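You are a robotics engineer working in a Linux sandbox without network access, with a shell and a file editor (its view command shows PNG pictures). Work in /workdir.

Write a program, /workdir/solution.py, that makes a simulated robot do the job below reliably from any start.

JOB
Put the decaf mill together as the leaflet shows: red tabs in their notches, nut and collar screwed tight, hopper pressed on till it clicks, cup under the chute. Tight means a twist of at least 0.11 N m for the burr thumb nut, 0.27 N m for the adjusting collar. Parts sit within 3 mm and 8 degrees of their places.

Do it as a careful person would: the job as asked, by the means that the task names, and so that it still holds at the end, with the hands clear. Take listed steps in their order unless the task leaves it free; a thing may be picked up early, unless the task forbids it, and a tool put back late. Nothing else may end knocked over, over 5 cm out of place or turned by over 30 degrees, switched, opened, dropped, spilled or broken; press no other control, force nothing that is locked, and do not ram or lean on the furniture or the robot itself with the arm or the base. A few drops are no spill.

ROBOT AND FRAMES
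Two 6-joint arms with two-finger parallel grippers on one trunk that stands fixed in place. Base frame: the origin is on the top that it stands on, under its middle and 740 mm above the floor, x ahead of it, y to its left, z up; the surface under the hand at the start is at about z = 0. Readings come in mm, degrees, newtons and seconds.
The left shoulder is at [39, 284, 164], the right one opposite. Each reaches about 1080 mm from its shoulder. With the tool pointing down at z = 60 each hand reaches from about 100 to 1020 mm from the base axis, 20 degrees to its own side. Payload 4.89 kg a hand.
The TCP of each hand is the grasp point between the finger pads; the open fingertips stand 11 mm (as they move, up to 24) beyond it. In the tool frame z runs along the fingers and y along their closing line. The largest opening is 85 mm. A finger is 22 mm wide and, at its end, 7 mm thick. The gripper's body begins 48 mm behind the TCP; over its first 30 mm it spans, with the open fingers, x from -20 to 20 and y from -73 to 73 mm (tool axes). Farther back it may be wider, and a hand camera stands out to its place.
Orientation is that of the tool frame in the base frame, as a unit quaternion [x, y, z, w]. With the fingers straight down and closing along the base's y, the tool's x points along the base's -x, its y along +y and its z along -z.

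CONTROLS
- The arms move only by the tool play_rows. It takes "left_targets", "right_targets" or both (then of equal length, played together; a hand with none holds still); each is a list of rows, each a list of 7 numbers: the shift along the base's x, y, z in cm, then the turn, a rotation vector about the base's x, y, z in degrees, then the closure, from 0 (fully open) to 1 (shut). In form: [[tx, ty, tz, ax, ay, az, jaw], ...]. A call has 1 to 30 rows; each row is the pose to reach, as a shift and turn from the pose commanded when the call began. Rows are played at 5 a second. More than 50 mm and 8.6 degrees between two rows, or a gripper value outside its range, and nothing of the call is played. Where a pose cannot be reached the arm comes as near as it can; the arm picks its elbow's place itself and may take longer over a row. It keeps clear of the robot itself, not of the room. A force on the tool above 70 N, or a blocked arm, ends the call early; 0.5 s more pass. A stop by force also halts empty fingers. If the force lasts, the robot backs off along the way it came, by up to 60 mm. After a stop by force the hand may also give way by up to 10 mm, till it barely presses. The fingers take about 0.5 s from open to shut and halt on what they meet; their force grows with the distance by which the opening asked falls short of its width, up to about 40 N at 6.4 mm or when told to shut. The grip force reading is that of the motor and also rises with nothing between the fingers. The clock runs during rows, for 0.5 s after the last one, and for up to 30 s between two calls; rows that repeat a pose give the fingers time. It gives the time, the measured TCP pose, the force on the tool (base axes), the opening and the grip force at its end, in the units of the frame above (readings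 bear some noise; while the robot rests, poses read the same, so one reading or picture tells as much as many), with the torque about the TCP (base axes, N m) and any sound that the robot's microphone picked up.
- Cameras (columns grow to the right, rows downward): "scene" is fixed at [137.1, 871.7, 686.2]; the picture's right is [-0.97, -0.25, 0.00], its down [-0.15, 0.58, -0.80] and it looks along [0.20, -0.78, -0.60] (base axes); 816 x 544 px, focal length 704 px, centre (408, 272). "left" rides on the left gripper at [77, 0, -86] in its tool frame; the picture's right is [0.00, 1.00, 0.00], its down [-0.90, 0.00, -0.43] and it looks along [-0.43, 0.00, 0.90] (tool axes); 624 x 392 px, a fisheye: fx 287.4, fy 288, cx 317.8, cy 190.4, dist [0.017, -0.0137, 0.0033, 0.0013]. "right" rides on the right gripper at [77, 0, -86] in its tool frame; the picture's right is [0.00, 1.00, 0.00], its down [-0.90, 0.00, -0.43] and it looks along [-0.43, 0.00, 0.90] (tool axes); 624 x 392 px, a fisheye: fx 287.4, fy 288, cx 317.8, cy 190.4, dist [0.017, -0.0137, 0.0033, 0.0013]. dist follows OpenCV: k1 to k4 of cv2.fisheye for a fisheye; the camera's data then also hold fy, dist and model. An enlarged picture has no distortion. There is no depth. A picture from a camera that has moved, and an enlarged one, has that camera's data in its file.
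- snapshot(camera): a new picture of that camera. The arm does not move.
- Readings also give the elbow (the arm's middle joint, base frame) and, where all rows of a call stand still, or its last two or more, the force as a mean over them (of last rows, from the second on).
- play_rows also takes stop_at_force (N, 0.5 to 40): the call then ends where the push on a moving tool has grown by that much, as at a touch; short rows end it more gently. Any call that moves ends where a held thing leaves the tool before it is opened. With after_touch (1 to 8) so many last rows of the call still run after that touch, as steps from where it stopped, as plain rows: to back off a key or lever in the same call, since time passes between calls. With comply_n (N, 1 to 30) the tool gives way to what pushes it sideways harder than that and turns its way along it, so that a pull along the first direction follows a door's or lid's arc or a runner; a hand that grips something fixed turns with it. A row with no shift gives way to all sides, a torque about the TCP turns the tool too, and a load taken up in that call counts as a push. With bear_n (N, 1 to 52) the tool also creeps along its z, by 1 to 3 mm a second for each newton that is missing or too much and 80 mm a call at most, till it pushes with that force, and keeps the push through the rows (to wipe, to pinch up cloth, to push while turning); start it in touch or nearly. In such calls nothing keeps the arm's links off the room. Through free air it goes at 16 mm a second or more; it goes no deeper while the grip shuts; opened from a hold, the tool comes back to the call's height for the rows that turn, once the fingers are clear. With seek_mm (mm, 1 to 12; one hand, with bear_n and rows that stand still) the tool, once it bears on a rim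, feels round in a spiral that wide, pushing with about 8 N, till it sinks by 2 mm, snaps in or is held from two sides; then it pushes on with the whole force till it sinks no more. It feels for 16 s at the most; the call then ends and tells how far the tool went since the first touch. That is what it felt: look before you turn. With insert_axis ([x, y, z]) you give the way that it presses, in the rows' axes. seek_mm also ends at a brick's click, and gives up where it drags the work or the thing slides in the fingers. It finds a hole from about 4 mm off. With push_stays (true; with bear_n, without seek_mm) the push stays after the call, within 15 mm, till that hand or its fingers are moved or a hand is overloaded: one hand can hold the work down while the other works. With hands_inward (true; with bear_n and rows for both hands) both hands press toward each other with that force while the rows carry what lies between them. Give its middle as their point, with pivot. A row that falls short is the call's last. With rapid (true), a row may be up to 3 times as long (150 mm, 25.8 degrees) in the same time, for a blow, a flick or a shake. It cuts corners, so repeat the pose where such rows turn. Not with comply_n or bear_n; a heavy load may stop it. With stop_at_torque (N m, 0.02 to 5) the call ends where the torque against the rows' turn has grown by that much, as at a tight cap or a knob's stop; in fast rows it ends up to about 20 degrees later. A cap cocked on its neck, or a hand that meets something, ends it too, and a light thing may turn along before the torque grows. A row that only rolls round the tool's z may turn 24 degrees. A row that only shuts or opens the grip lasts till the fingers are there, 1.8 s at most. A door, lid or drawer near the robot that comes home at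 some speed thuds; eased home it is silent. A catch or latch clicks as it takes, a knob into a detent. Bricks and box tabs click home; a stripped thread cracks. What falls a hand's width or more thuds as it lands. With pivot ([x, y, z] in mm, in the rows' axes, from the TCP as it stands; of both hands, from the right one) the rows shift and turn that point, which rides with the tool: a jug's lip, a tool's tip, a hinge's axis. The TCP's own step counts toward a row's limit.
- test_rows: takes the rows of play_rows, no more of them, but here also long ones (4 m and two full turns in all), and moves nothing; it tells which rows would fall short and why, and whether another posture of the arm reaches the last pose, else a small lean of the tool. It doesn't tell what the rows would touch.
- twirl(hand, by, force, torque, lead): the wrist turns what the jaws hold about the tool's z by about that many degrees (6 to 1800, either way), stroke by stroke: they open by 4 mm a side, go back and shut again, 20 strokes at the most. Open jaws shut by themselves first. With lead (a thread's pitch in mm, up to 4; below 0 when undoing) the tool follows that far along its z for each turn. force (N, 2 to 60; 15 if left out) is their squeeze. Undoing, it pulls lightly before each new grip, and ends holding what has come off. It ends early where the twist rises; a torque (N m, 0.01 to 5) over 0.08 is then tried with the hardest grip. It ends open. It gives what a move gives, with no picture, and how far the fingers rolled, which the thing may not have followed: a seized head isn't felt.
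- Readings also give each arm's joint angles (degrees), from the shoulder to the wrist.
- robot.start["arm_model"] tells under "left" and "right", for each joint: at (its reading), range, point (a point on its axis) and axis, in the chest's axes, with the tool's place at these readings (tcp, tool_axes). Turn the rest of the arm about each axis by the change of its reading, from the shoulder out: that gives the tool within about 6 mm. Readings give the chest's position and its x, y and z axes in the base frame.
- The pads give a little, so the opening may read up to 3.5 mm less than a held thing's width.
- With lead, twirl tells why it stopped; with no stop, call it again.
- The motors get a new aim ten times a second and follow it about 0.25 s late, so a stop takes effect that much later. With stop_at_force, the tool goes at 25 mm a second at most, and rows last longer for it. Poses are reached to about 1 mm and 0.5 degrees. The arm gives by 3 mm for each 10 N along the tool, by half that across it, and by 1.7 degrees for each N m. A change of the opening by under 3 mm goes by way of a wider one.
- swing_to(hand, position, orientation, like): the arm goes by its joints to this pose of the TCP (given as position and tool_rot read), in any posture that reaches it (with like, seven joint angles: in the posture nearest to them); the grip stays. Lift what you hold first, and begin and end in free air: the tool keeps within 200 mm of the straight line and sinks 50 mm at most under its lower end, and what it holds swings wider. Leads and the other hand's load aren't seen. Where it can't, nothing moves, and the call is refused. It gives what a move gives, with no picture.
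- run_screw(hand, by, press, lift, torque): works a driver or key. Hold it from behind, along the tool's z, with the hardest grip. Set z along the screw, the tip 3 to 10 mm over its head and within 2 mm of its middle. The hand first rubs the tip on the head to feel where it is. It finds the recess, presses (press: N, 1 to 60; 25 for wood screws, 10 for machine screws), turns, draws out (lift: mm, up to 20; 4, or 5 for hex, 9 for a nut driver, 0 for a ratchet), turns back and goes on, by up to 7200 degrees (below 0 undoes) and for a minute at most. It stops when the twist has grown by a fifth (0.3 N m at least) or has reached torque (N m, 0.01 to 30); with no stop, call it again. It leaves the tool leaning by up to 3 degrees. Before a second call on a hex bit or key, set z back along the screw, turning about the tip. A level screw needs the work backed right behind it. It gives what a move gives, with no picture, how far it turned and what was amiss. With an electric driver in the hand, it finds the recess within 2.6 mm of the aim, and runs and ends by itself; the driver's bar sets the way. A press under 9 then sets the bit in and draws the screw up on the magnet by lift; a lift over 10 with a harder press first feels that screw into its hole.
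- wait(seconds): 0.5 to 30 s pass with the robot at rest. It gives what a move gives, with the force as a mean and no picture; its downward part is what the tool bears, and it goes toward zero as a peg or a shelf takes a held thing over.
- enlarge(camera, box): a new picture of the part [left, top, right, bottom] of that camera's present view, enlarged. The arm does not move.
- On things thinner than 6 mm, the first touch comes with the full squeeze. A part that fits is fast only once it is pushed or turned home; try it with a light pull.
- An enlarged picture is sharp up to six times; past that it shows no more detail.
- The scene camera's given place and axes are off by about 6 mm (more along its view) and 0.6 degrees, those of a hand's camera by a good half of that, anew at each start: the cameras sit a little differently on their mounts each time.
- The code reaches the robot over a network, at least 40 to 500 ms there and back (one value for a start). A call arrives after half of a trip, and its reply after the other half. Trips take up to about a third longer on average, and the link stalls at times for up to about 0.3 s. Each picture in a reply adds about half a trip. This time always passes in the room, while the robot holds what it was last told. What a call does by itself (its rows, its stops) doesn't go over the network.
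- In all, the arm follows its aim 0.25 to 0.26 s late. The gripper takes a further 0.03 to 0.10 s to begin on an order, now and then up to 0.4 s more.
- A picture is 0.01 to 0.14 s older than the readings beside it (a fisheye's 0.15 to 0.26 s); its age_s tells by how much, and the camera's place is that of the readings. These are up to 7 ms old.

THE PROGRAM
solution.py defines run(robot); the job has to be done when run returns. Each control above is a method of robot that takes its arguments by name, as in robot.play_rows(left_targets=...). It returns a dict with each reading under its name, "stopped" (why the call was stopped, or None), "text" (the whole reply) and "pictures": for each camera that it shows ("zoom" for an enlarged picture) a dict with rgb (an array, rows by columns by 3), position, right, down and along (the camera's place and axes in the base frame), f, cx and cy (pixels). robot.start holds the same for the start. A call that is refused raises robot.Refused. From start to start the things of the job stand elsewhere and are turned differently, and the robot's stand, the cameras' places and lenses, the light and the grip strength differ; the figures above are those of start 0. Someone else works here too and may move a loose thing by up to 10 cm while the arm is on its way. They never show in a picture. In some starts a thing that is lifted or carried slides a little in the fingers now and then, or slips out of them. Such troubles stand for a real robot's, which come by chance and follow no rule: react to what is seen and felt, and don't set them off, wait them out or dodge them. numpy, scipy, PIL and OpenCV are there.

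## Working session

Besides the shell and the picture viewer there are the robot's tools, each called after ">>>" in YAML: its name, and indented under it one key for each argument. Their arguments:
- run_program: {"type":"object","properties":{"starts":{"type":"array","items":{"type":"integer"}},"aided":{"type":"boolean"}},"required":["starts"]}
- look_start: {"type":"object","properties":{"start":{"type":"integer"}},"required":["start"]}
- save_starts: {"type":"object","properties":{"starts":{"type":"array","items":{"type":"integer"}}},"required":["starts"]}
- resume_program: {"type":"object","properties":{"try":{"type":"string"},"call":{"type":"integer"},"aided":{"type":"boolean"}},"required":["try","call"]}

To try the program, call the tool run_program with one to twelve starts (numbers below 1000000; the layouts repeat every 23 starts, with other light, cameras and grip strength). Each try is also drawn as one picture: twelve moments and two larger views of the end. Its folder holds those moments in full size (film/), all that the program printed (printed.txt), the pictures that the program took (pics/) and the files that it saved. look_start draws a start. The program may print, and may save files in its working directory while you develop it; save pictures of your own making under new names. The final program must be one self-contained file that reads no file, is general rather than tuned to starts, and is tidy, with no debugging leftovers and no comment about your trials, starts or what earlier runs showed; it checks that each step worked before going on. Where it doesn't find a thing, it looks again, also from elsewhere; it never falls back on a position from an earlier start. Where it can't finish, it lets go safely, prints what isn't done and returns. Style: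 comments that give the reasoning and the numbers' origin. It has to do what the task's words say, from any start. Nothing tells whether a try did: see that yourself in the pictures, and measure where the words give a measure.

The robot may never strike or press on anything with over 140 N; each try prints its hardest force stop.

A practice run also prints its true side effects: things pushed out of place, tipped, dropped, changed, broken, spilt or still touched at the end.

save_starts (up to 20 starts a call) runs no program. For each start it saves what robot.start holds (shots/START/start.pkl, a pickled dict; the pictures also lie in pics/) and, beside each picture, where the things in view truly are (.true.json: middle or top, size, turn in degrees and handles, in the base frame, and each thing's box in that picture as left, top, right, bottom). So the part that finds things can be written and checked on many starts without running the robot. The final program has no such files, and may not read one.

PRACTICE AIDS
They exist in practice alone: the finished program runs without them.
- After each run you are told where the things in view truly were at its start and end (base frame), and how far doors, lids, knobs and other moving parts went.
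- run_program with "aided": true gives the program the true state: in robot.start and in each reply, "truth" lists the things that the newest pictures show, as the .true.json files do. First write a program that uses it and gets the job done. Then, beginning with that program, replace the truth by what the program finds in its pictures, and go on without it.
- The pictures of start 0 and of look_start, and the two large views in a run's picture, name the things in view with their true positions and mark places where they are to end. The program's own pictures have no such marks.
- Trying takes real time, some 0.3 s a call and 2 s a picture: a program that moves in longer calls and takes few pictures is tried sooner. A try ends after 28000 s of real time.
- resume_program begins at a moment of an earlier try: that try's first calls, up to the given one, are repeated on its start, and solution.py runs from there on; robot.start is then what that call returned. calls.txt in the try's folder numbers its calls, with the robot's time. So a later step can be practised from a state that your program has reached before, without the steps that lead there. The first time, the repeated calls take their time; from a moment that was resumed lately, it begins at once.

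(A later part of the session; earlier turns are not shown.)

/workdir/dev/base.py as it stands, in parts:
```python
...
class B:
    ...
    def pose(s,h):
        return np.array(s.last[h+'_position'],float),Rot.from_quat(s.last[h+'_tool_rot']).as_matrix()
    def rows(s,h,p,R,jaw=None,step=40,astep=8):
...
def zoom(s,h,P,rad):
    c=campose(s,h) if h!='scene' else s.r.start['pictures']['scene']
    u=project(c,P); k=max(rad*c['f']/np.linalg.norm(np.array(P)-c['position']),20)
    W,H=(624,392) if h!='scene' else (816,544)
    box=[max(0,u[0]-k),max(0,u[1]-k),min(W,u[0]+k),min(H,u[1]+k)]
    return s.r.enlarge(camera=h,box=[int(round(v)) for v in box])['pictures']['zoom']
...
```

View /workdir/view/a.jpg

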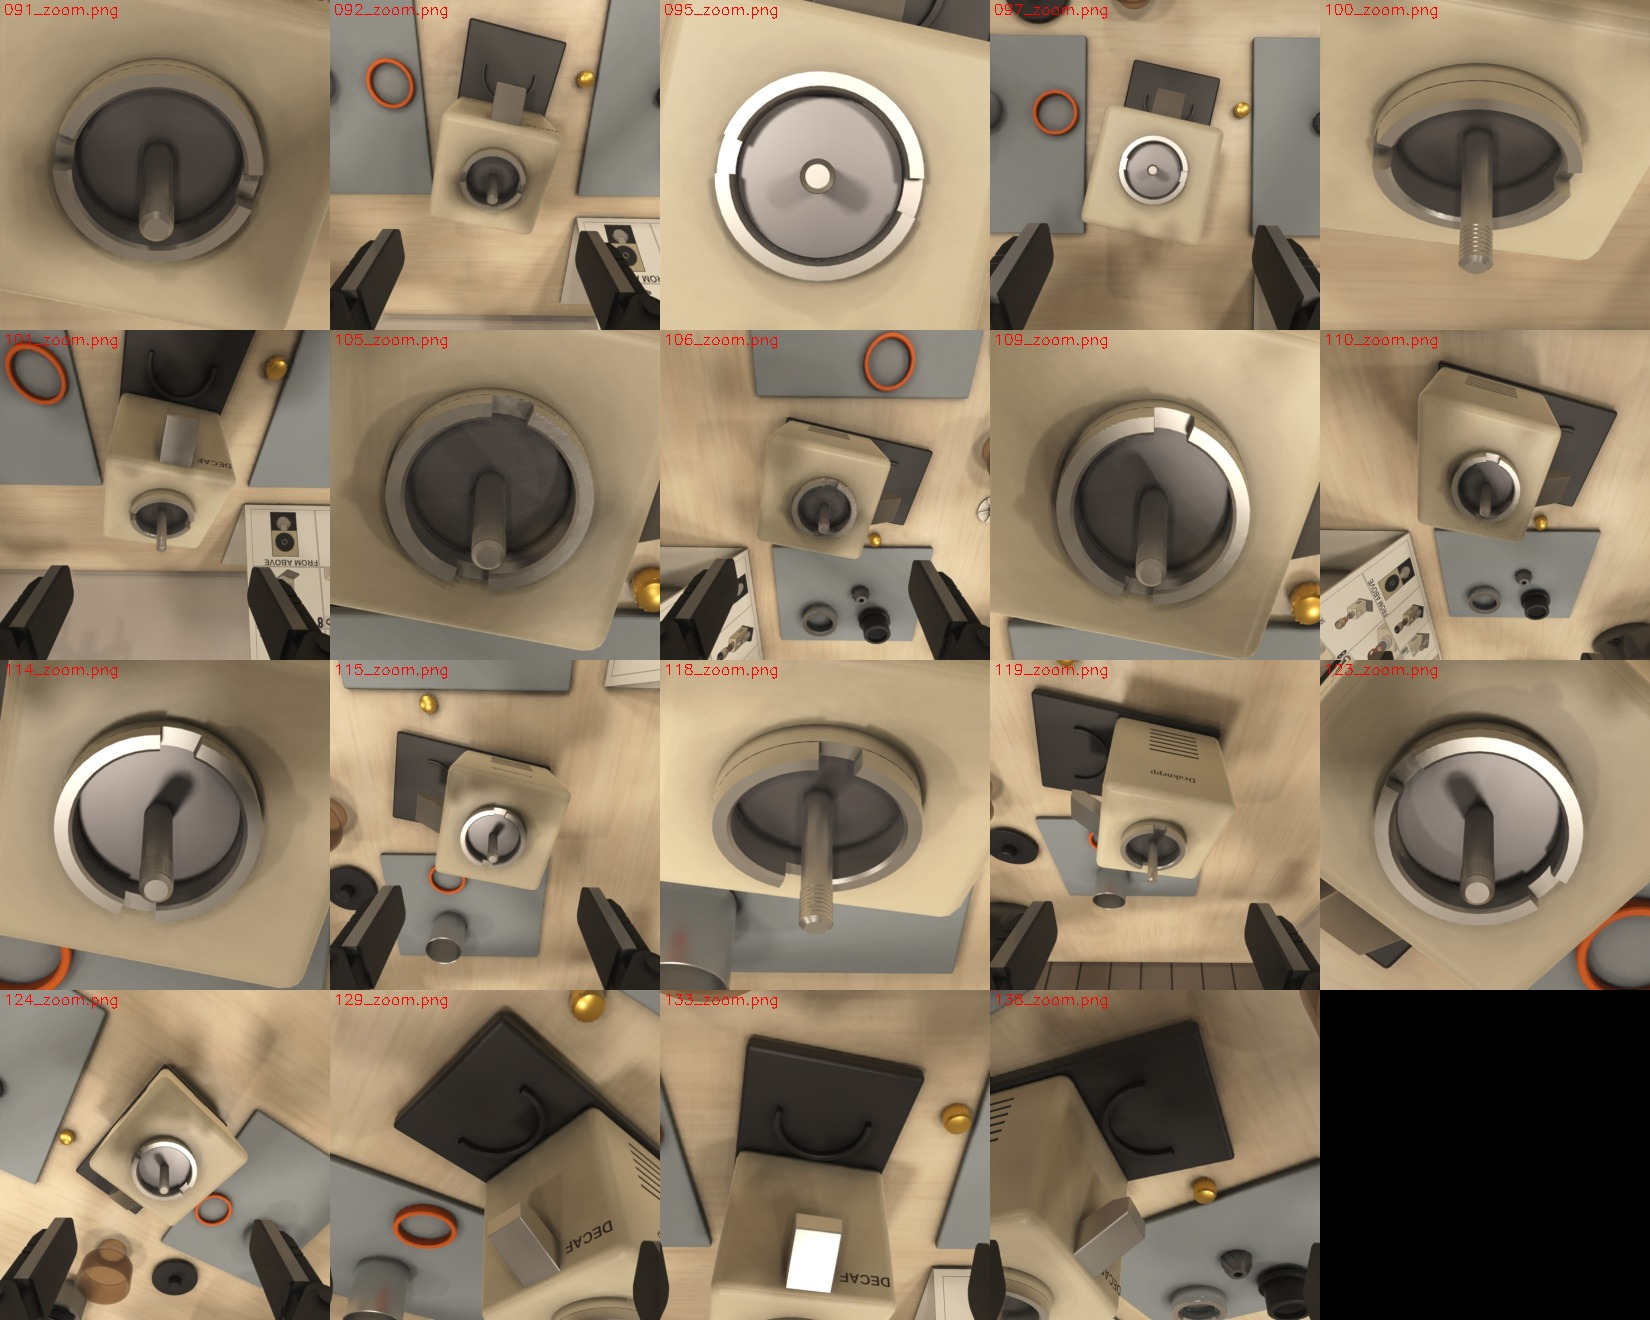

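```bash
cd /workdir; mkdir -p src; cat > src/1_basics.py <<'E'
import itertools

import cv2
import numpy as np
from scipy.spatial.transform import Rotation

HANDS = ("left", "right")
X, Y, Z = np.eye(3)
DOWN = np.diag([-1.0, 1.0, -1.0])  # fingers down, closing along y, camera on the robot's side


class Trouble(Exception):
    """A step did not work out. The message says what was seen or felt."""


def other(hand):
    return HANDS[hand == "left"]


def norm(v):
    return float(np.linalg.norm(v))


def unit(v):
    return np.asarray(v, float) / (np.linalg.norm(v, axis=-1, keepdims=True) + 1e-12)


def turn(vector):
    """Rotation matrix of a rotation vector in degrees."""
    return cv2.Rodrigues(np.radians(np.asarray(vector, float)))[0]


def turn_of(matrix):
    """Rotation vector, in degrees, of a rotation matrix."""
    return Rotation.from_matrix(matrix).as_rotvec(degrees=True)


def swing(a, b):
    """The shortest rotation that takes direction a to direction b."""
    a, b = unit(a), unit(b)
    axis = np.cross(a, b)
    if norm(axis) < 1e-9:
        return np.eye(3) if a @ b > 0 else turn(180 * unit(np.cross(a, [0.3, 0.5, 0.8])))
    return turn(unit(axis) * np.degrees(np.arctan2(norm(axis), a @ b)))


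def angle(a, b):
    return float(np.degrees(np.arccos(np.clip(unit(a) @ unit(b), -1, 1))))


def wrap(degrees, period=360):
    return (degrees + period / 2) % period - period / 2


def heading(v):
    return float(np.degrees(np.arctan2(v[1], v[0])))


class Pose:
    """A rigid placement: `a @ b` chains two, `a(points)` maps points."""

    def __init__(self, p=(0, 0, 0), R=None):
        self.p = np.array(p, float)
        self.R = np.eye(3) if R is None else np.array(R, float)

    def __matmul__(self, inner):
        return Pose(self(inner.p), self.R @ inner.R)

    def __call__(self, points):
        return np.asarray(points, float) @ self.R.T + self.p

    def inverse(self):
        return Pose(-self.p @ self.R, self.R.T)

    def shifted(self, by):
        return Pose(self.p + by, self.R)

    def turned(self, rotation, about):
        return Pose(about + rotation @ (self.p - about), rotation @ self.R)

    def toward(self, goal, share):
        return Pose(self.p + share * (goal.p - self.p), turn(share * turn_of(goal.R @ self.R.T)) @ self.R)

    @property
    def axis(self):
        return self.R[:, 2]


E
cat > src/3_vision.py <<'E'
# ---------------------------------------------------------------------------------------------
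# Seeing: the edges of a shape are laid over enlarged pictures and moved till they match.
# ---------------------------------------------------------------------------------------------

class Picture:
    """An enlarged picture of a hand camera: a plain pinhole view."""

    def __init__(self, data, hand, mounts, tool, gap):
        self.hand, self.mounts, self.tool, self.gap = hand, mounts, tool, gap
        axes = np.column_stack([data["right"], data["down"], data["along"]])
        self.stated = Pose(data["position"], Rotation.from_matrix(axes).as_matrix())
        self.f = data["f"]
        self.centre = np.array([data["cx"], data["cy"]]) - 0.5  # array indices count pixel middles
        self.rgb = np.asarray(data["rgb"])[..., :3]
        self.size = np.array(self.rgb.shape[1::-1])
        self._slopes = {}

    @property
    def eye(self):
        return self.stated @ self.mounts[self.hand]

    def project(self, points):
        """Pixels and depths of points of the base frame."""
        q = self.eye.inverse()(points)
        depth = np.maximum(q[..., 2], 1.0)
        return self.centre + self.f * q[..., :2] / depth[..., None], depth

    def shows(self, points, margin=4):
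        pixels, depth = self.project(points)
        inside = (depth > 30) & np.all((pixels > margin) & (pixels < self.size - margin), axis=-1)
        local = self.tool.inverse()
        return inside & ~hidden_by(finger_boxes(self.gap), local(points), local(self.eye.p))

    def colours(self, points):
        return sample(self.rgb, self.project(points)[0]).astype(float)

    def slopes(self, blur):
        """Gradients (x and y of each colour), scaled so that a clean edge reads as its step.

        They are of the logarithm, so that edges count alike on black and on white parts and in
        any light; the 25 added keeps the grain of the darkest pixels from counting."""
        level = int(round(2 * np.log2(max(blur, 1.0))))
        if level not in self._slopes:
            sigma = 2 ** (level / 2)
            soft = cv2.GaussianBlur(np.log(self.rgb.astype(np.float32) + 25), (0, 0), sigma)
            scale = np.hypot(sigma, 1.0) * np.sqrt(2 * np.pi) / 8
            self._slopes = dict(list(self._slopes.items())[-2:])
            self._slopes[level] = [cv2.Sobel(soft, -1, 1 - k, k, scale=scale) for k in (0, 1)]
        return self._slopes[level]

    def contrast(self, pixels, normals, blur):
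        """How strong an edge runs square to `normals` at `pixels`; slanting ones count less."""
        gx, gy = (sample(g, pixels) for g in self.slopes(blur))
        nx, ny = (normals[..., k, None].astype(np.float32) for k in (0, 1))
        across = np.sqrt(np.mean((gx * nx + gy * ny) ** 2, axis=-1))
        along = np.sqrt(np.mean((gy * nx - gx * ny) ** 2, axis=-1))
        return np.maximum(across - 0.7 * along, 0)


def sample(image, pixels):
    flat = np.asarray(pixels, np.float32).reshape(-1, 2)
    rows = np.resize(flat, (-(-len(flat) // 512) or 1, 512, 2))  # remap wants a 2-D map
    values = cv2.remap(image, rows, None, cv2.INTER_LINEAR, borderMode=cv2.BORDER_REPLICATE)
    return values.reshape(-1, *image.shape[2:])[:len(flat)].reshape(np.shape(pixels)[:-1] + image.shape[2:])


def hidden_by(boxes, points, eye):
    """Which points have one of the boxes (low corner, high corner) between them and the eye."""
    hidden = np.zeros(np.shape(points)[:-1], bool)
    rays = eye - points
    rays = np.where(np.abs(rays) < 1e-6, 1e-6, rays)
    for low, high in boxes:
        a, b = (low - points) / rays, (high - points) / rays
        enter, leave = np.minimum(a, b).max(axis=-1), np.maximum(a, b).min(axis=-1)
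        hidden |= (leave > np.maximum(enter, 0)) & (enter < 1)
    return hidden


def visible_edges(picture, shape, pose, covers=()):
    """The shape's edge points that the picture shows: places, pixel normals, edge numbers."""
    eye = picture.eye.p
    points, tangents, numbers = shape.edges(pose.inverse()(eye))
    points, tangents = pose(points), tangents @ pose.R.T
    keep = picture.shows(points)
    for cover, place in covers:
        keep &= ~cover.hides(place.inverse()(points), place.inverse()(eye))
    points, tangents = points[keep], tangents[keep]
    along = unit(picture.project(points + 0.1 * tangents)[0] - picture.project(points)[0])
    return points, along[:, ::-1] * [1, -1], numbers[keep]


FAINT = 0.06  # an edge of this contrast (6 % in brightness) counts half


class Match:
    """For each visible edge point of a shape, the three best picture edges within `reach` mm."""

    def __init__(self, picture, shape, pose, reach, covers=()):
        self.picture = picture
        points, self.normals, self.numbers = visible_edges(picture, shape, pose, covers)
        self.local = pose.inverse()(points)
        self.pixels, depth = picture.project(points)
        self.grain = float(np.mean(depth)) / picture.f if len(depth) else 1.0  # mm a pixel
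        span = max(reach / self.grain, 2.5)
        steps = np.linspace(-span, span, 21)
        across = self.normals[:, None]
        strength = picture.contrast(self.pixels[:, None] + steps[:, None] * across, across, span / 7)
        before, here, after = strength[:, :-2], strength[:, 1:-1], strength[:, 2:]
        peaks = np.where((here > before) & (here >= after), here, 0)
        between = 0.5 * (after - before) / np.maximum(2 * here - before - after, 1e-6)
        places = steps[1:-1] + np.clip(between, -1, 1) * (steps[1] - steps[0])
        best = np.argsort(-peaks, axis=1)[:, :3]
        peaks = np.take_along_axis(peaks, best, 1)
        self.offsets = np.take_along_axis(places, best, 1)
        self.trust = peaks ** 2 / (peaks ** 2 + FAINT ** 2) * np.sqrt(peaks / (peaks[:, :1] + 1e-6))

    def misfit(self, pose, slack):
        """Each point's way (mm) to its likeliest edge, the weight of that, and how it moves."""
        points = pose(self.local)
        pixels, depth = self.picture.project(points)
        moved = np.sum((pixels - self.pixels) * self.normals, axis=1)
        gaps = (self.offsets - moved[:, None]) * self.grain
        weights = self.trust * np.exp(-0.5 * (gaps / max(slack, 0.8 * self.grain)) ** 2)
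        rows, best = np.arange(len(gaps)), weights.argmax(axis=1)
        outward = np.sum((pixels - self.picture.centre) * self.normals, axis=1) / self.picture.f
        slope = np.column_stack([self.normals, -outward]) @ self.picture.eye.R.T
        slope *= (self.grain * self.picture.f / depth)[:, None]
        return gaps[rows, best], weights[rows, best], points, slope


class Fit:
    """A fitted pose, and the share of the shape's edges that the pictures bear out."""

    def __init__(self, pose, matches):
        self.pose, self.matches = pose, matches
        self.shares = [m.misfit(pose, 0.25)[1] for m in matches]
        self.count = sum(map(len, self.shares))
        self.support = float(np.concatenate(self.shares).mean()) if self.count else 0.0

    def support_of(self, numbers):
        chosen = np.concatenate([s[np.isin(m.numbers, numbers)] for s, m in zip(self.shares, self.matches)])
        return float(chosen.mean()) if len(chosen) else 0.0


def fit(pictures, shape, pose, spread, reaches=(2.4, 1.2, 0.6), covers=(), prior=None, calibrate=False):
    """Robust least squares from `pose`, searching ever nearer to the edges.

    `spread` is how far the pose may be off `prior` beforehand: x, y, z in mm, then degrees about
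    them. With `calibrate`, the mounts of the cameras are fitted too (the task says they are off
    by some 3 mm and 0.35 degrees)."""
    prior, mounts = prior or pose, pictures[0].mounts
    hands = sorted({p.hand for p in pictures}) if calibrate else []
    stiffness = 1 / np.array(list(spread) + [3, 3, 3, 0.4, 0.4, 0.4] * len(hands), float) ** 2
    for reach in reaches:
        matches = [Match(p, shape, pose, reach, covers) for p in pictures]
        for slack in reach * np.array([0.6, 0.45, 0.35, 0.3, 0.25]):
            off = [pose.p - prior.p, turn_of(pose.R @ prior.R.T)]
            for hand in hands:
                off += [mounts[hand].p, turn_of(mounts[hand].R)]
            normal, pull = np.diag(stiffness), -stiffness * np.concatenate(off)
            for match in matches:
                gaps, weights, points, slope = match.misfit(pose, slack)
                rows = np.zeros((len(gaps), len(stiffness)))
                rows[:, :3], rows[:, 3:6] = slope, np.radians(np.cross(points - pose.p, slope))
                if hands:
                    eye, k = match.picture.eye, 6 + 6 * hands.index(match.picture.hand)
                    rows[:, k:k + 3] = -slope @ eye.R
                    rows[:, k + 3:k + 6] = -np.radians(np.cross(points - eye.p, slope)) @ eye.R
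                # Neighbouring points err alike: a picture is worth about 40 independent ones.
                weights = weights * min(1, 40 / max(len(gaps), 1)) / max(slack, match.grain) ** 2
                normal += rows.T @ (rows * weights[:, None])
                pull += rows.T @ (gaps * weights)
            step = np.linalg.solve(normal, pull)
            pose = Pose(pose.p + step[:3], turn(step[3:6]) @ pose.R)
            for hand, change in zip(hands, step[6:].reshape(-1, 6)):
                mounts[hand] = mounts[hand] @ Pose(change[:3], turn(change[3:]))
    return Fit(pose, matches)


def slide(picture, shape, pose, reach, covers=(), ways=(X, Y)):
    """Try the shape on a grid of shifts up to `reach` mm; gives the best pose and its score."""
    points, normals, _ = visible_edges(picture, shape, pose, covers)
    if len(points) < 10:
        return pose, 0.0
    thin = slice(None, None, max(1, len(points) // 120))
    points, normals = points[thin], normals[thin]
    pixels, depth = picture.project(points)
    step = max(reach / 14, 0.5)
    ticks = np.arange(-reach, reach + 0.01, step)
    grid = np.array(list(itertools.product(ticks, repeat=len(ways))))
    moves = np.array([picture.project(points + way)[0] - pixels for way in ways])
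    strength = picture.contrast(pixels + np.tensordot(grid, moves, 1), normals,
                                0.6 * step * picture.f / depth.mean())
    scores = np.mean(strength / (strength + 2 * FAINT), axis=1)
    return pose.shifted(grid[scores.argmax()] @ np.array(ways)), float(scores.max())


E
cat > src/2a_shape.py <<'E'
# ---------------------------------------------------------------------------------------------
# Shapes. All sizes are in mm, measured on enlarged pictures of the parts; z = 0 is the foot.
# ---------------------------------------------------------------------------------------------

class Shape:
    """Turned sections, plus straight edges and boxes, with the edges that they show to an eye.

    sections: outlines of (radius, z) corners, which hide what lies behind them
    rims:     circles (radius, z) that show as edges
    walls:    (radius, z, radius, z) of cylinders and cones whose outline shows
    lines:    straight edges, as two points;  boxes: (low corner, high corner), which hide too"""

    GRID = 0.25

    def __init__(self, sections=(), rims=(), walls=(), lines=(), boxes=()):
        self.sections, self.rims, self.walls = list(sections), list(rims), list(walls)
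        self.lines, self.boxes = list(lines), [np.array(b, float) for b in boxes]
        corners = np.array([c for s in self.sections for c in s] + self.rims + [(0, 0)], float)
        self.radius, self.height = corners.max(axis=0)
        solid = np.zeros((int(self.height / self.GRID) + 6, int(self.radius / self.GRID) + 4), np.uint8)
        for section in self.sections:
            cv2.fillPoly(solid, [np.round(np.array(section) / self.GRID + [0, 2]).astype(np.int32)], 1)
        self.solid = cv2.erode(solid, np.ones((5, 5), np.uint8)) > 0  # so that no edge hides itself
        points, tangents, numbers = [np.zeros((0, 3))], [np.zeros((0, 3))], []
        for number, (radius, z) in enumerate(self.rims):
            a = np.linspace(0, 2 * np.pi, int(24 + 2 * radius), endpoint=False) + number
            points.append(np.column_stack([radius * np.cos(a), radius * np.sin(a), z + 0 * a]))
            tangents.append(np.column_stack([-np.sin(a), np.cos(a), 0 * a]))
            numbers += [number] * len(a)
        for number, ends in enumerate(self.lines, len(self.rims)):
            points.append(self._along(*np.array(ends, float)))
            tangents.append(np.tile(unit(np.subtract(ends[1], ends[0])), (len(points[-1]), 1)))
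            numbers += [number] * len(points[-1])
        self.fixed = np.vstack(points), np.vstack(tangents), np.array(numbers, int)

    @staticmethod
    def _along(a, b):
        count = int(np.clip(norm(b - a) / 2, 3, 24))
        return a + (b - a) * (np.arange(count)[:, None] + 0.5) / count

    def hides(self, points, eye):
        """Which points (in the shape's frame) lie behind the shape."""
        hidden = hidden_by(self.boxes, points, eye)
        if self.sections and len(points):
            rays = unit(eye - points)
            # March along each ray through the ball that holds the sections.
            low = min(z for section in self.sections for _, z in section)
            middle, size = Z * (low + self.height) / 2, np.hypot(self.radius, (self.height - low) / 2)
            nearest = np.sum((middle - points) * rays, axis=1)
            way = np.maximum(nearest - size, 0.4)[:, None] + np.arange(0, 2 * size, 0.9)
            x, y, z = (points[:, k, None] + way * rays[:, k, None] for k in range(3))
            rows = np.clip(z / self.GRID + 2.5, 0, self.solid.shape[0] - 1).astype(int)
            columns = np.minimum(np.hypot(x, y) / self.GRID + 0.5, self.solid.shape[1] - 1).astype(int)
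            hidden |= self.solid[rows, columns].any(axis=1)
        return hidden

    def edges(self, eye):
        """Points, tangents and edge numbers of all that an eye (in the shape's frame) sees."""
        points, tangents, numbers = ([part] for part in self.fixed)
        out, bearing = np.hypot(eye[0], eye[1]) + 1e-6, np.arctan2(eye[1], eye[0])
        for number, (r0, z0, r1, z1) in enumerate(self.walls, len(self.rims) + len(self.lines)):
            # A cone's outline is where the ray from the eye touches it.
            cosine = (r0 + (r1 - r0) / (z1 - z0) * (eye[2] - z0)) / out
            for a in bearing + np.arccos(cosine) * np.array([-1, 1]) if abs(cosine) < 0.95 else ():
                radial = np.array([np.cos(a), np.sin(a), 0])
                ends = r0 * radial + z0 * Z, r1 * radial + z1 * Z
                points.append(self._along(*ends))
                tangents.append(np.tile(unit(ends[1] - ends[0]), (len(points[-1]), 1)))
                numbers.append(np.full(len(points[-1]), number))
        points, tangents, numbers = np.vstack(points), np.vstack(tangents), np.concatenate(numbers)
        endways = np.abs(np.sum(unit(eye - points) * tangents, axis=1)) > 0.97
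        keep = ~self.hides(points, eye) & ~endways
        return points[keep], tangents[keep], numbers[keep]


def tip_reach(gap):
    """How far the fingertips stand beyond the TCP at an opening (found by touching the table)."""
    return float(np.interp(gap, [0, 17, 34, 51, 68.7, 85], [24.0, 24.1, 22.8, 20.5, 16.5, 10.8]))


def finger_boxes(gap):
    """The pads, their backs, the links and the palm, in the tool frame, a little too large."""
    tip, inner = tip_reach(gap), gap / 2
    boxes = [((-20, -40, -80), (20, 40, -46))]
    for side in (-1, 1):
        for half, y0, y1, z0, z1 in ((11.5, inner - 0.3, inner + 8, tip - 39, tip + 0.7),
                                     (9, inner, inner + 14, tip - 45, tip - 5),
                                     (20, min(inner, 14), inner + 32, -60, tip - 36)):
            boxes.append(((-half, min(side * y0, side * y1), z0), (half, max(side * y0, side * y1), z1)))
    return np.array(boxes, float)


E
cat > dev/lib.py <<'E'
import sys,glob,json,pickle,time,os
for f in sorted(glob.glob('/workdir/src/[1-5]*.py')): exec(compile(open(f).read(),f,'exec'))
np.set_printoptions(precision=2,suppress=True,linewidth=170)
_CAM=Pose([77,0,-86],Rotation.from_matrix(np.column_stack([[0,1,0],[-0.903,0,-0.4295],[-0.4295,0,0.903]])).as_matrix())
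def loadpic(path,hand,mounts,gap=85):
    c=json.load(open(path[:-4]+'.json')); c['rgb']=cv2.imread(path)[:,:,::-1].copy()
    p=Picture(c,hand,mounts,None,gap); p.tool=p.stated@_CAM.inverse(); p.name=path; return p
def draw(pic,items,gamma=.7,size=None):
    im=(255*(pic.rgb[:,:,::-1]/255.)**gamma).astype(np.uint8).copy()
    for it in items:
        shape,pose=it[:2]; m=Match(pic,shape,pose,.6,it[2] if len(it)>2 else ()); g,w,pts,_=m.misfit(pose,.25)
        for u,k in zip(pic.project(pts)[0],w): cv2.circle(im,(int(u[0]*8),int(u[1]*8)),12,(0,255,0) if k>.4 else (0,0,255),-1,cv2.LINE_AA,3)
    return im if size is None else cv2.resize(im,(size,size),interpolation=cv2.INTER_AREA)
def sheet(path,ims,cols):
    ims=list(ims); ims+=[ims[0]*0]*(-len(ims)%cols)
    cv2.imwrite(path,np.vstack([np.hstack(ims[i:i+cols]) for i in range(0,len(ims),cols)]),[1,92])
def refine_dims(groups,shape,reach=.8):
    """groups: list of (pictures,pose,covers). prints suggested dr,dz per rim / dy,dz per line, with support"""
    data={}
    for pics,pose,cov in groups:
        for p in pics:
            m=Match(p,shape,pose,reach,cov); g,w,pts,sl=m.misfit(pose,reach*.5); sl=sl@pose.R; w2=m.misfit(pose,.25)[1]
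            rad=unit(m.local*[1,1,0])
            for n in np.unique(m.numbers):
                k=m.numbers==n
                if len(shape.rims)<=n<len(shape.rims)+len(shape.lines): J=sl[k]
                else: J=np.column_stack([np.sum(sl[k]*rad[k],1),sl[k,2]])
                data.setdefault(n,[]).append((J,g[k],w[k],w2[k]))
    al=shape.rims+shape.lines+shape.walls
    for n in sorted(data):
        J,g,w,w2=(np.concatenate(x) for x in zip(*data[n]))
        d=np.linalg.solve(J.T@(J*w[:,None])+np.eye(J.shape[1])*.5,J.T@(g*w)); print(n,al[n],'n',len(g),'sup %.2f'%w2.mean(),'d',d)
E
cat > dev/m1.py <<'E'
exec(open('/workdir/dev/lib.py').read())
fs=sorted(glob.glob('runs/008_start14/pics/*zoom.png')); mounts={h:Pose() for h in HANDS}
pics=[loadpic(f,'left' if i<19 else 'right',mounts) for i,f in enumerate(fs)]
near=pics[0:16:2]+pics[19:35:2]; wide=pics[1:16:2]+pics[20:35:2]; front=pics[16:19]+pics[35:]
ri,ro,zt=22.5,26.7,135
S=Shape([[(ri,123),(ro,123),(ro,zt),(ri,zt)],[(0,123),(4,123),(4,165.5),(2.8,167),(0,167)]],[(ri,zt),(ro,zt),(2.8,167),(4,165.5),(ro,zt-6),(ro,123)],[(4,135,4,155)],boxes=[((-52,-52,0),(52,52,122.5))])
pose=Pose([350+38*np.cos(np.radians(12)),-38*np.sin(np.radians(12)),0],turn([0,0,-12]))
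for p in near:
    q,s=slide(p,S,pose,10); print(p.hand,q.p,round(s,2),end=' | ')
for h in HANDS:
    P=[p for p in near if p.hand==h]
    f=fit(P,S,pose,[10,10,.01,.01,.01,.01],(8,6,4,3,2,1.2,.6,.6),calibrate=True); print('\n',h,f.pose.p,f.support,mounts[h].p,turn_of(mounts[h].R),[round(s.mean(),2) for s in f.shares])
refine_dims([(near,f.pose,())],S,1.5)
sheet('view/a.jpg',[draw(p,[(S,f.pose)],size=500) for p in near[:6]],3)
E
time python3 dev/m1.py
```

```text
left [385.74  -8.61   0.  ] 0.37 | left [385.03  -9.33   0.  ] 0.55 | left [387.88 -10.04   0.  ] 0.37 | left [384.31  -5.76   0.  ] 0.38 | left [383.6  -7.9   0. ] 0.41 | left [380.74 -11.47   0.  ] 0.47 | left [380.03 -13.61   0.  ] 0.33 | left [379.31  -7.9    0.  ] 0.52 | right [379.31  -7.9    0.  ] 0.45 | right [379.31  -7.9    0.  ] 0.55 | right [379.31  -8.61   0.  ] 0.4 | right [381.46  -5.04   0.  ] 0.5 | right [380.74  -4.33   0.  ] 0.38 | right [382.17 -10.04   0.  ] 0.59 | right [382.88 -10.04   0.  ] 0.39 | right [384.31  -8.61   0.  ] 0.61 | 
 left [382.63  -7.91   0.  ] 0.4704335665831444 [ 1.13 -0.04  4.29] [ 1.    0.18 -0.61] [np.float64(0.51), np.float64(0.51), np.float64(0.32), np.float64(0.54), np.float64(0.37), np.float64(0.57), np.float64(0.36), np.float64(0.59)]

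 right [381.81  -7.45   0.  ] 0.5015378025944298 [-1.52  5.7   1.72] [ 0.96  0.57 -0.58] [np.float64(0.55), np.float64(0.55), np.float64(0.37), np.float64(0.61), np.float64(0.37), np.float64(0.59), np.float64(0.39), np.float64(0.61)]
0 (22.5, 135) n 1084 sup 0.43 d [-0.01  0.35]
1 (26.7, 135) n 1212 sup 0.21 d [0.22 0.62]
2 (2.8, 167) n 464 sup 0.36 d [ 0.09 -0.21]
3 (4, 165.5) n 512 sup 0.47 d [-0.08 -0.02]
4 (26.7, 129) n 512 sup 0.32 d [0.36 1.21]
5 (26.7, 123) n 505 sup 0.41 d [0.21 0.97]
6 (4, 135, 4, 155) n 280 sup 0.42 d [-0.03  0.  ]
real	0m8.175s
user	0m7.007s
sys	0m1.202s
```

View /workdir/view/a.jpg

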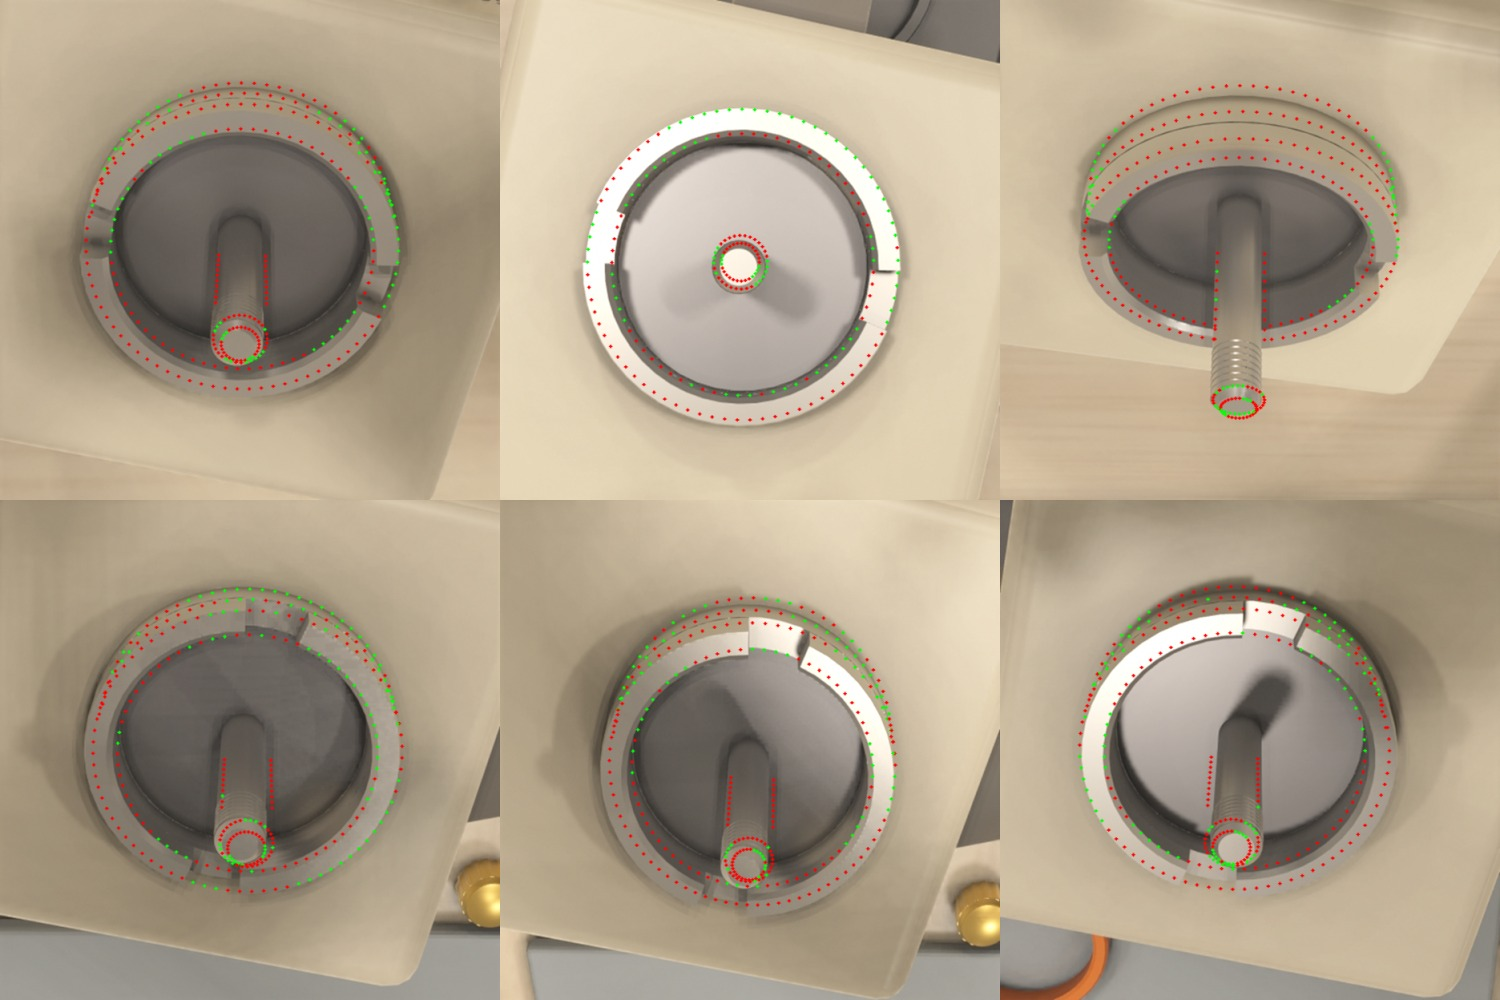

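```bash
cd /workdir; cat >> dev/lib.py <<'E'
def solve_dims(make,d,groups,reaches,calibrate=True,spread=[10,10,.01,.01,.01,.01],free=None):
    """joint-ish alternation: dims by numeric gradient incl. pose+mount. groups: list of [pics,pose,covers]"""
    keys=free or list(d)
    for reach in reaches:
        S=make(**d); mounts=groups[0][0][0].mounts
        n=len(keys); N=n+12+6*len(groups); A=np.zeros((N,N)); b=np.zeros(N)
        A[:n,:n]=np.eye(n)/3**2
        for hi,h in enumerate(HANDS):
            st=1/np.array([3,3,3,.4,.4,.4])**2*(1 if calibrate else 1e8); k=n+6*hi; A[k:k+6,k:k+6]=np.diag(st)
            if calibrate: b[k:k+6]=-st*np.r_[mounts[h].p,turn_of(mounts[h].R)]
        Sd=[make(**{**d,k:d[k]+.01}) for k in keys]
        for gi,(pics,pose,cov) in enumerate(groups):
            k0=n+12+6*gi; A[k0:k0+6,k0:k0+6]=np.diag(1/np.array(spread)**2)
            for p in pics:
                m=Match(p,S,pose,reach,cov); g,w,pts,sl=m.misfit(pose,reach*.4); J=np.zeros((len(g),N)); sll=sl@pose.R; rad=unit(m.local*[1,1,0])
                nr,nl=len(S.rims),len(S.lines)
                for j,S2 in enumerate(Sd):
                    for e in np.unique(m.numbers):
                        k=m.numbers==e
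                        if e<nr: dr,dz=(np.array(S2.rims[e])-S.rims[e])/.01; J[k,j]=np.sum(sll[k]*(rad[k]*dr+Z*dz),1)
                        elif e<nr+nl:
                            L=np.array(S.lines[e-nr],float); D=(np.array(S2.lines[e-nr],float)-L)/.01; t=((m.local[k]-L[0])@(L[1]-L[0])/norm(L[1]-L[0])**2)[:,None]
                            J[k,j]=np.sum(sll[k]*(D[0]*(1-t)+D[1]*t),1)
                        else:
                            L=np.array(S.walls[e-nr-nl],float); D=(np.array(S2.walls[e-nr-nl])-L)/.01; t=((m.local[k,2]-L[1])/(L[3]-L[1]))[:,None]
                            dd=D[:2]*(1-t)+D[2:]*t; J[k,j]=np.sum(sll[k]*(rad[k]*dd[:,:1]+Z*dd[:,1:]),1)
                J[:,k0:k0+3]=sl; J[:,k0+3:k0+6]=np.radians(np.cross(pts-pose.p,sl)); e=p.eye; k=n+6*HANDS.index(p.hand)
                J[:,k:k+3]=-sl@e.R; J[:,k+3:k+6]=-np.radians(np.cross(pts-e.p,sl))@e.R
                w=w*min(1,60/max(1,len(g)))/max(reach*.3,m.grain)**2; A+=J.T@(J*w[:,None]); b+=J.T@(g*w)
        x=np.linalg.solve(A,b)
        for j,k in enumerate(keys): d[k]=d[k]+x[j]
        for hi,h in enumerate(HANDS): c=x[n+6*hi:n+6*hi+6]; mounts[h]=mounts[h]@Pose(c[:3],turn(c[3:]))
        for gi,G in enumerate(groups): c=x[n+12+6*gi:n+18+6*gi]; G[1]=Pose(G[1].p+c[:3],turn(c[3:])@G[1].R)
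    print({k:round(float(v),2) for k,v in d.items()})
    return make(**d)
E
cat > dev/m1.py <<'E'
exec(open('/workdir/dev/lib.py').read())
fs=sorted(glob.glob('runs/008_start14/pics/*zoom.png')); mounts={h:Pose() for h in HANDS}
pics=[loadpic(f,'left' if i<19 else 'right',mounts) for i,f in enumerate(fs)]
near=pics[0:16:2]+pics[19:35:2]; wide=pics[1:16:2]+pics[20:35:2]; front=pics[16:19]+pics[35:]
def make(ri,ro,zt,rt,rs,zs,zb,zg,top=167):
    return Shape([[(ri,zb),(ro,zb),(ro,zt),(ri,zt)],[(0,zb),(rs,zb),(rs,zs),(rt,top),(0,top)]],[(ri,zt),(ro,zt),(rt,top),(rs,zs),(ro,zg),(ro,zb)],[(rs,135,rs,155)],boxes=[((-52,-52,0),(52,52,zb-.5))])
d=dict(ri=22.5,ro=27,zt=137.5,rt=2.8,rs=4,zs=165.5,zb=125.5,zg=131.5)
G=[[near,Pose([382.3,-7.7,0],turn([0,0,-12])),()]]
for h in HANDS:
    f=fit([p for p in near if p.hand==h],make(**d),G[0][1],[10,10,.01,.01,.01,.01],(8,6,4,3,2),calibrate=True)
S=solve_dims(make,d,G,[2.5]*4+[1.5]*4+[.8]*5+[.5]*3); pose=G[0][1]
print(pose.p,[(mounts[h].p,turn_of(mounts[h].R)) for h in HANDS])
refine_dims(G,S,.6)
pickle.dump(({h:(m.p,m.R) for h,m in mounts.items()},pose.p),open('dev/m14.pkl','wb'))
def ortho(p,o,a,b,n=500,s=.4):
    U,V=np.meshgrid((np.arange(n)-n/2)*s,(n/2-np.arange(n))*s)
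    im=(255*(sample(p.rgb,p.project(pose(o+U[...,None]*a+V[...,None]*b))[0])[:,:,::-1]/255.)**.5).astype(np.uint8).copy()
    for k in range(-200,200,10):
        q=int(round(n/2+(k-o@a)/s)); r=int(round(n/2-(k-o@b)/s))
        if k%20==0: cv2.putText(im,str(k),(q-10,12),0,.35,(0,0,255)); cv2.putText(im,str(k),(0,r+4),0,.35,(0,0,255))
        for j in range(-200,200,10): cv2.circle(im,(q,int(round(n/2-(j-o@b)/s))),1,(0,255,0),-1)
    return im
sheet('view/a.jpg',[draw(near[2],[(S,pose)],size=500),ortho(wide[1],Z*125.5,X,Y,s=.3),ortho(near[1],Z*137.5,X,Y,s=.13),ortho(front[1],Z*12-90*X,X,Y,s=.3),ortho(wide[6],Y*52+Z*70-30*X,X,Z,s=.42),ortho(front[1],-X*52+Z*70,Y,Z,s=.3)],3)
E
time python3 dev/m1.py
```

```text
{'ri': 23.16, 'ro': 27.65, 'zt': 136.53, 'rt': 2.83, 'rs': 3.97, 'zs': 165.71, 'zb': 125.1, 'zg': 130.98}
[382.1   -7.57   0.01] [(array([ 3.46, -1.81,  0.13]), array([ 0.5 , -0.44, -0.21])), (array([-1.12,  3.04, -1.5 ]), array([ 0.15,  0.45, -0.6 ]))]
0 (np.float64(23.161931809866427), np.float64(136.5255052171585)) n 1101 sup 0.48 d [-0.   -0.08]
1 (np.float64(27.646367970152905), np.float64(136.5255052171585)) n 1245 sup 0.43 d [-0.02  0.14]
2 (np.float64(2.826772858335435), 167) n 464 sup 0.48 d [-0.01  0.05]
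3 (np.float64(3.967097317006114), np.float64(165.71384283514135)) n 496 sup 0.55 d [0.01 0.01]
4 (np.float64(27.646367970152905), np.float64(130.9772332279812)) n 521 sup 0.60 d [0.03 0.05]
5 (np.float64(27.646367970152905), np.float64(125.10254157311658)) n 512 sup 0.65 d [-0.02 -0.04]
6 (np.float64(3.967097317006114), 135, np.float64(3.967097317006114), 155) n 280 sup 0.46 d [-0.  0.]
real	0m7.342s
user	0m6.813s
sys	0m0.751s
```

View /workdir/view/a.jpg

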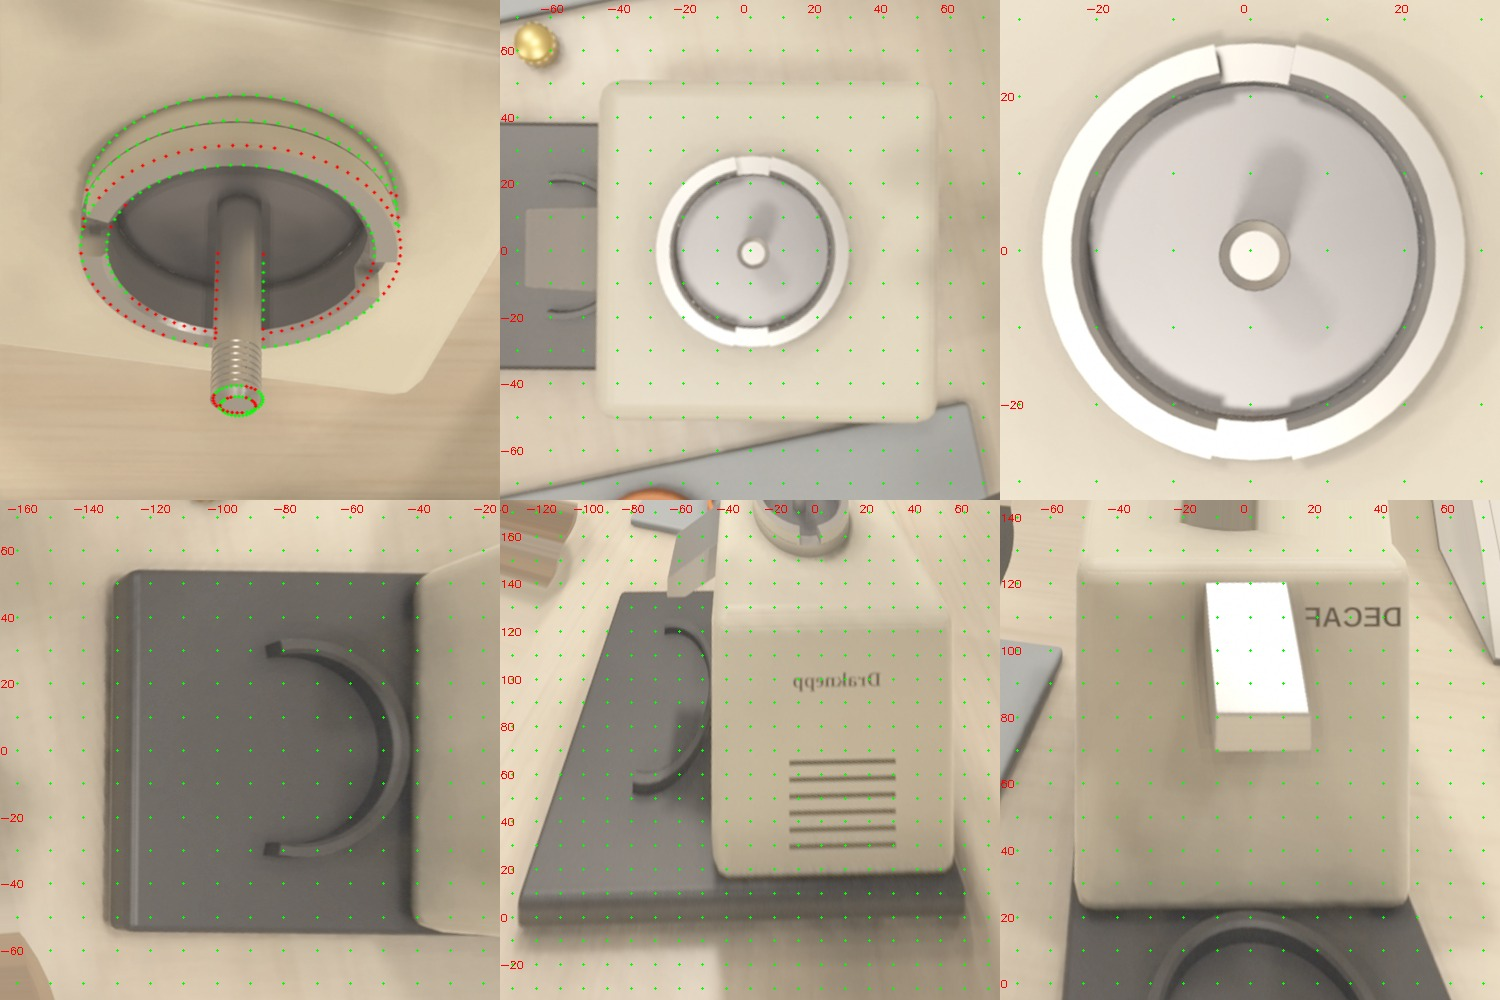

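```bash
cd /workdir; cat > dev/m2.py <<'E'
exec(open('/workdir/dev/m1.py').read().split("G=[[near")[0])
from scipy.optimize import least_squares
d=dict(ri=23.2,ro=27.7,zt=136.6,rt=2.83,rs=3.97,zs=165.7,zb=125.1,zg=131)
S=make(**d); pose=Pose([382.1,-7.6,0]); M,_=pickle.load(open('dev/m14.pkl','rb'))
for h in HANDS: mounts[h]=Pose(*M[h])
obs=[]
for p in near+wide:
    e=p.eye.R; q,s=slide(p,S,pose,3,ways=(e[:,0],e[:,1])); f=fit([p],S,q,[3,3,3,.01,.01,.01],(1,.6,.6))
    print(p.hand,p.name[-12:-9],e.T@(f.pose.p-pose.p),round(f.support,2))
    obs.append((p,p.project(f.pose(Z*140))[0]))
def res(x,o):
    mounts[h]=Pose(x[:3],turn(x[3:6]))
    r=[]
    for p,u in o:
        v,dep=p.project(x[6:9]); r+=list((v-u)*dep/p.f)
    return np.array(r)
for h in HANDS:
    o=[a for a in obs[:16] if a[0].hand==h]
    r=least_squares(lambda x:np.r_[res(x,o),x[:3]*.03,x[3:6]*.25],[0,0,0,0,0,0,382,-7,140]); print(h,r.x,res(r.x,o))
E
python3 dev/m2.py
```

```text
left 091 [-0.2   0.4   1.51] 0.57
left 095 [-0.14  0.38  1.78] 0.67
left 100 [-0.35  0.1   0.03] 0.6
left 105 [-0.58 -0.23  1.57] 0.59
left 109 [-0.   -0.47  1.12] 0.64
left 114 [0.56 0.37 1.19] 0.65
left 118 [ 0.24 -0.16 -0.09] 0.55
left 123 [ 0.55 -0.44  0.59] 0.69
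right 145 [ 0.14 -0.2   1.18] 0.6
right 149 [ 0.25 -0.37  1.46] 0.67
right 154 [-0.08  0.04 -0.27] 0.62
right 159 [-0.29 -0.09  1.67] 0.67
right 163 [-0.38  0.13 -0.63] 0.57
right 168 [0.39 0.23 1.45] 0.71
right 172 [ 0.16  0.09 -0.22] 0.55
right 177 [-0.07  0.4   1.42] 0.73
left 092 [-0.05  0.26  0.33] 0.53
left 097 [-0.06  0.52 -0.28] 0.69
left 101 [-0.43  0.27  0.99] 0.57
left 106 [-0.43 -0.44  0.89] 0.51
left 110 [ 0.16  0.01 -0.38] 0.53
left 115 [0.71 0.05 0.32] 0.53
left 119 [ 0.39 -0.09  0.59] 0.53
left 124 [ 0.6  -0.49 -0.57] 0.59
right 146 [ 0.33 -0.23  0.05] 0.55
right 151 [ 0.22 -0.52  0.35] 0.64
right 155 [0.13 0.12 0.24] 0.58
right 160 [-0.38  0.03  0.8 ] 0.6
right 164 [-0.12  0.23  0.21] 0.54
right 169 [0.36 0.34 0.89] 0.58
right 173 [ 0.08  0.2  -0.06] 0.54
right 178 [0.03 0.56 1.  ] 0.62
left [  1.98  -3.63  -1.3    0.02  -0.05  -0.53 382.61  -7.84 139.8 ] [-0.01  0.05 -0.21  0.02  0.08  0.02  0.1  -0.02 -0.01 -0.   -0.03 -0.18  0.15  0.01 -0.06  0.1 ]
right [ -1.32   2.5    1.44   0.01   0.51  -0.17 381.81  -7.45 140.28] [-0.07  0.02 -0.17 -0.02  0.18 -0.06 -0.03  0.02  0.08 -0.08 -0.1  -0.01  0.05  0.12  0.06  0.03]
```

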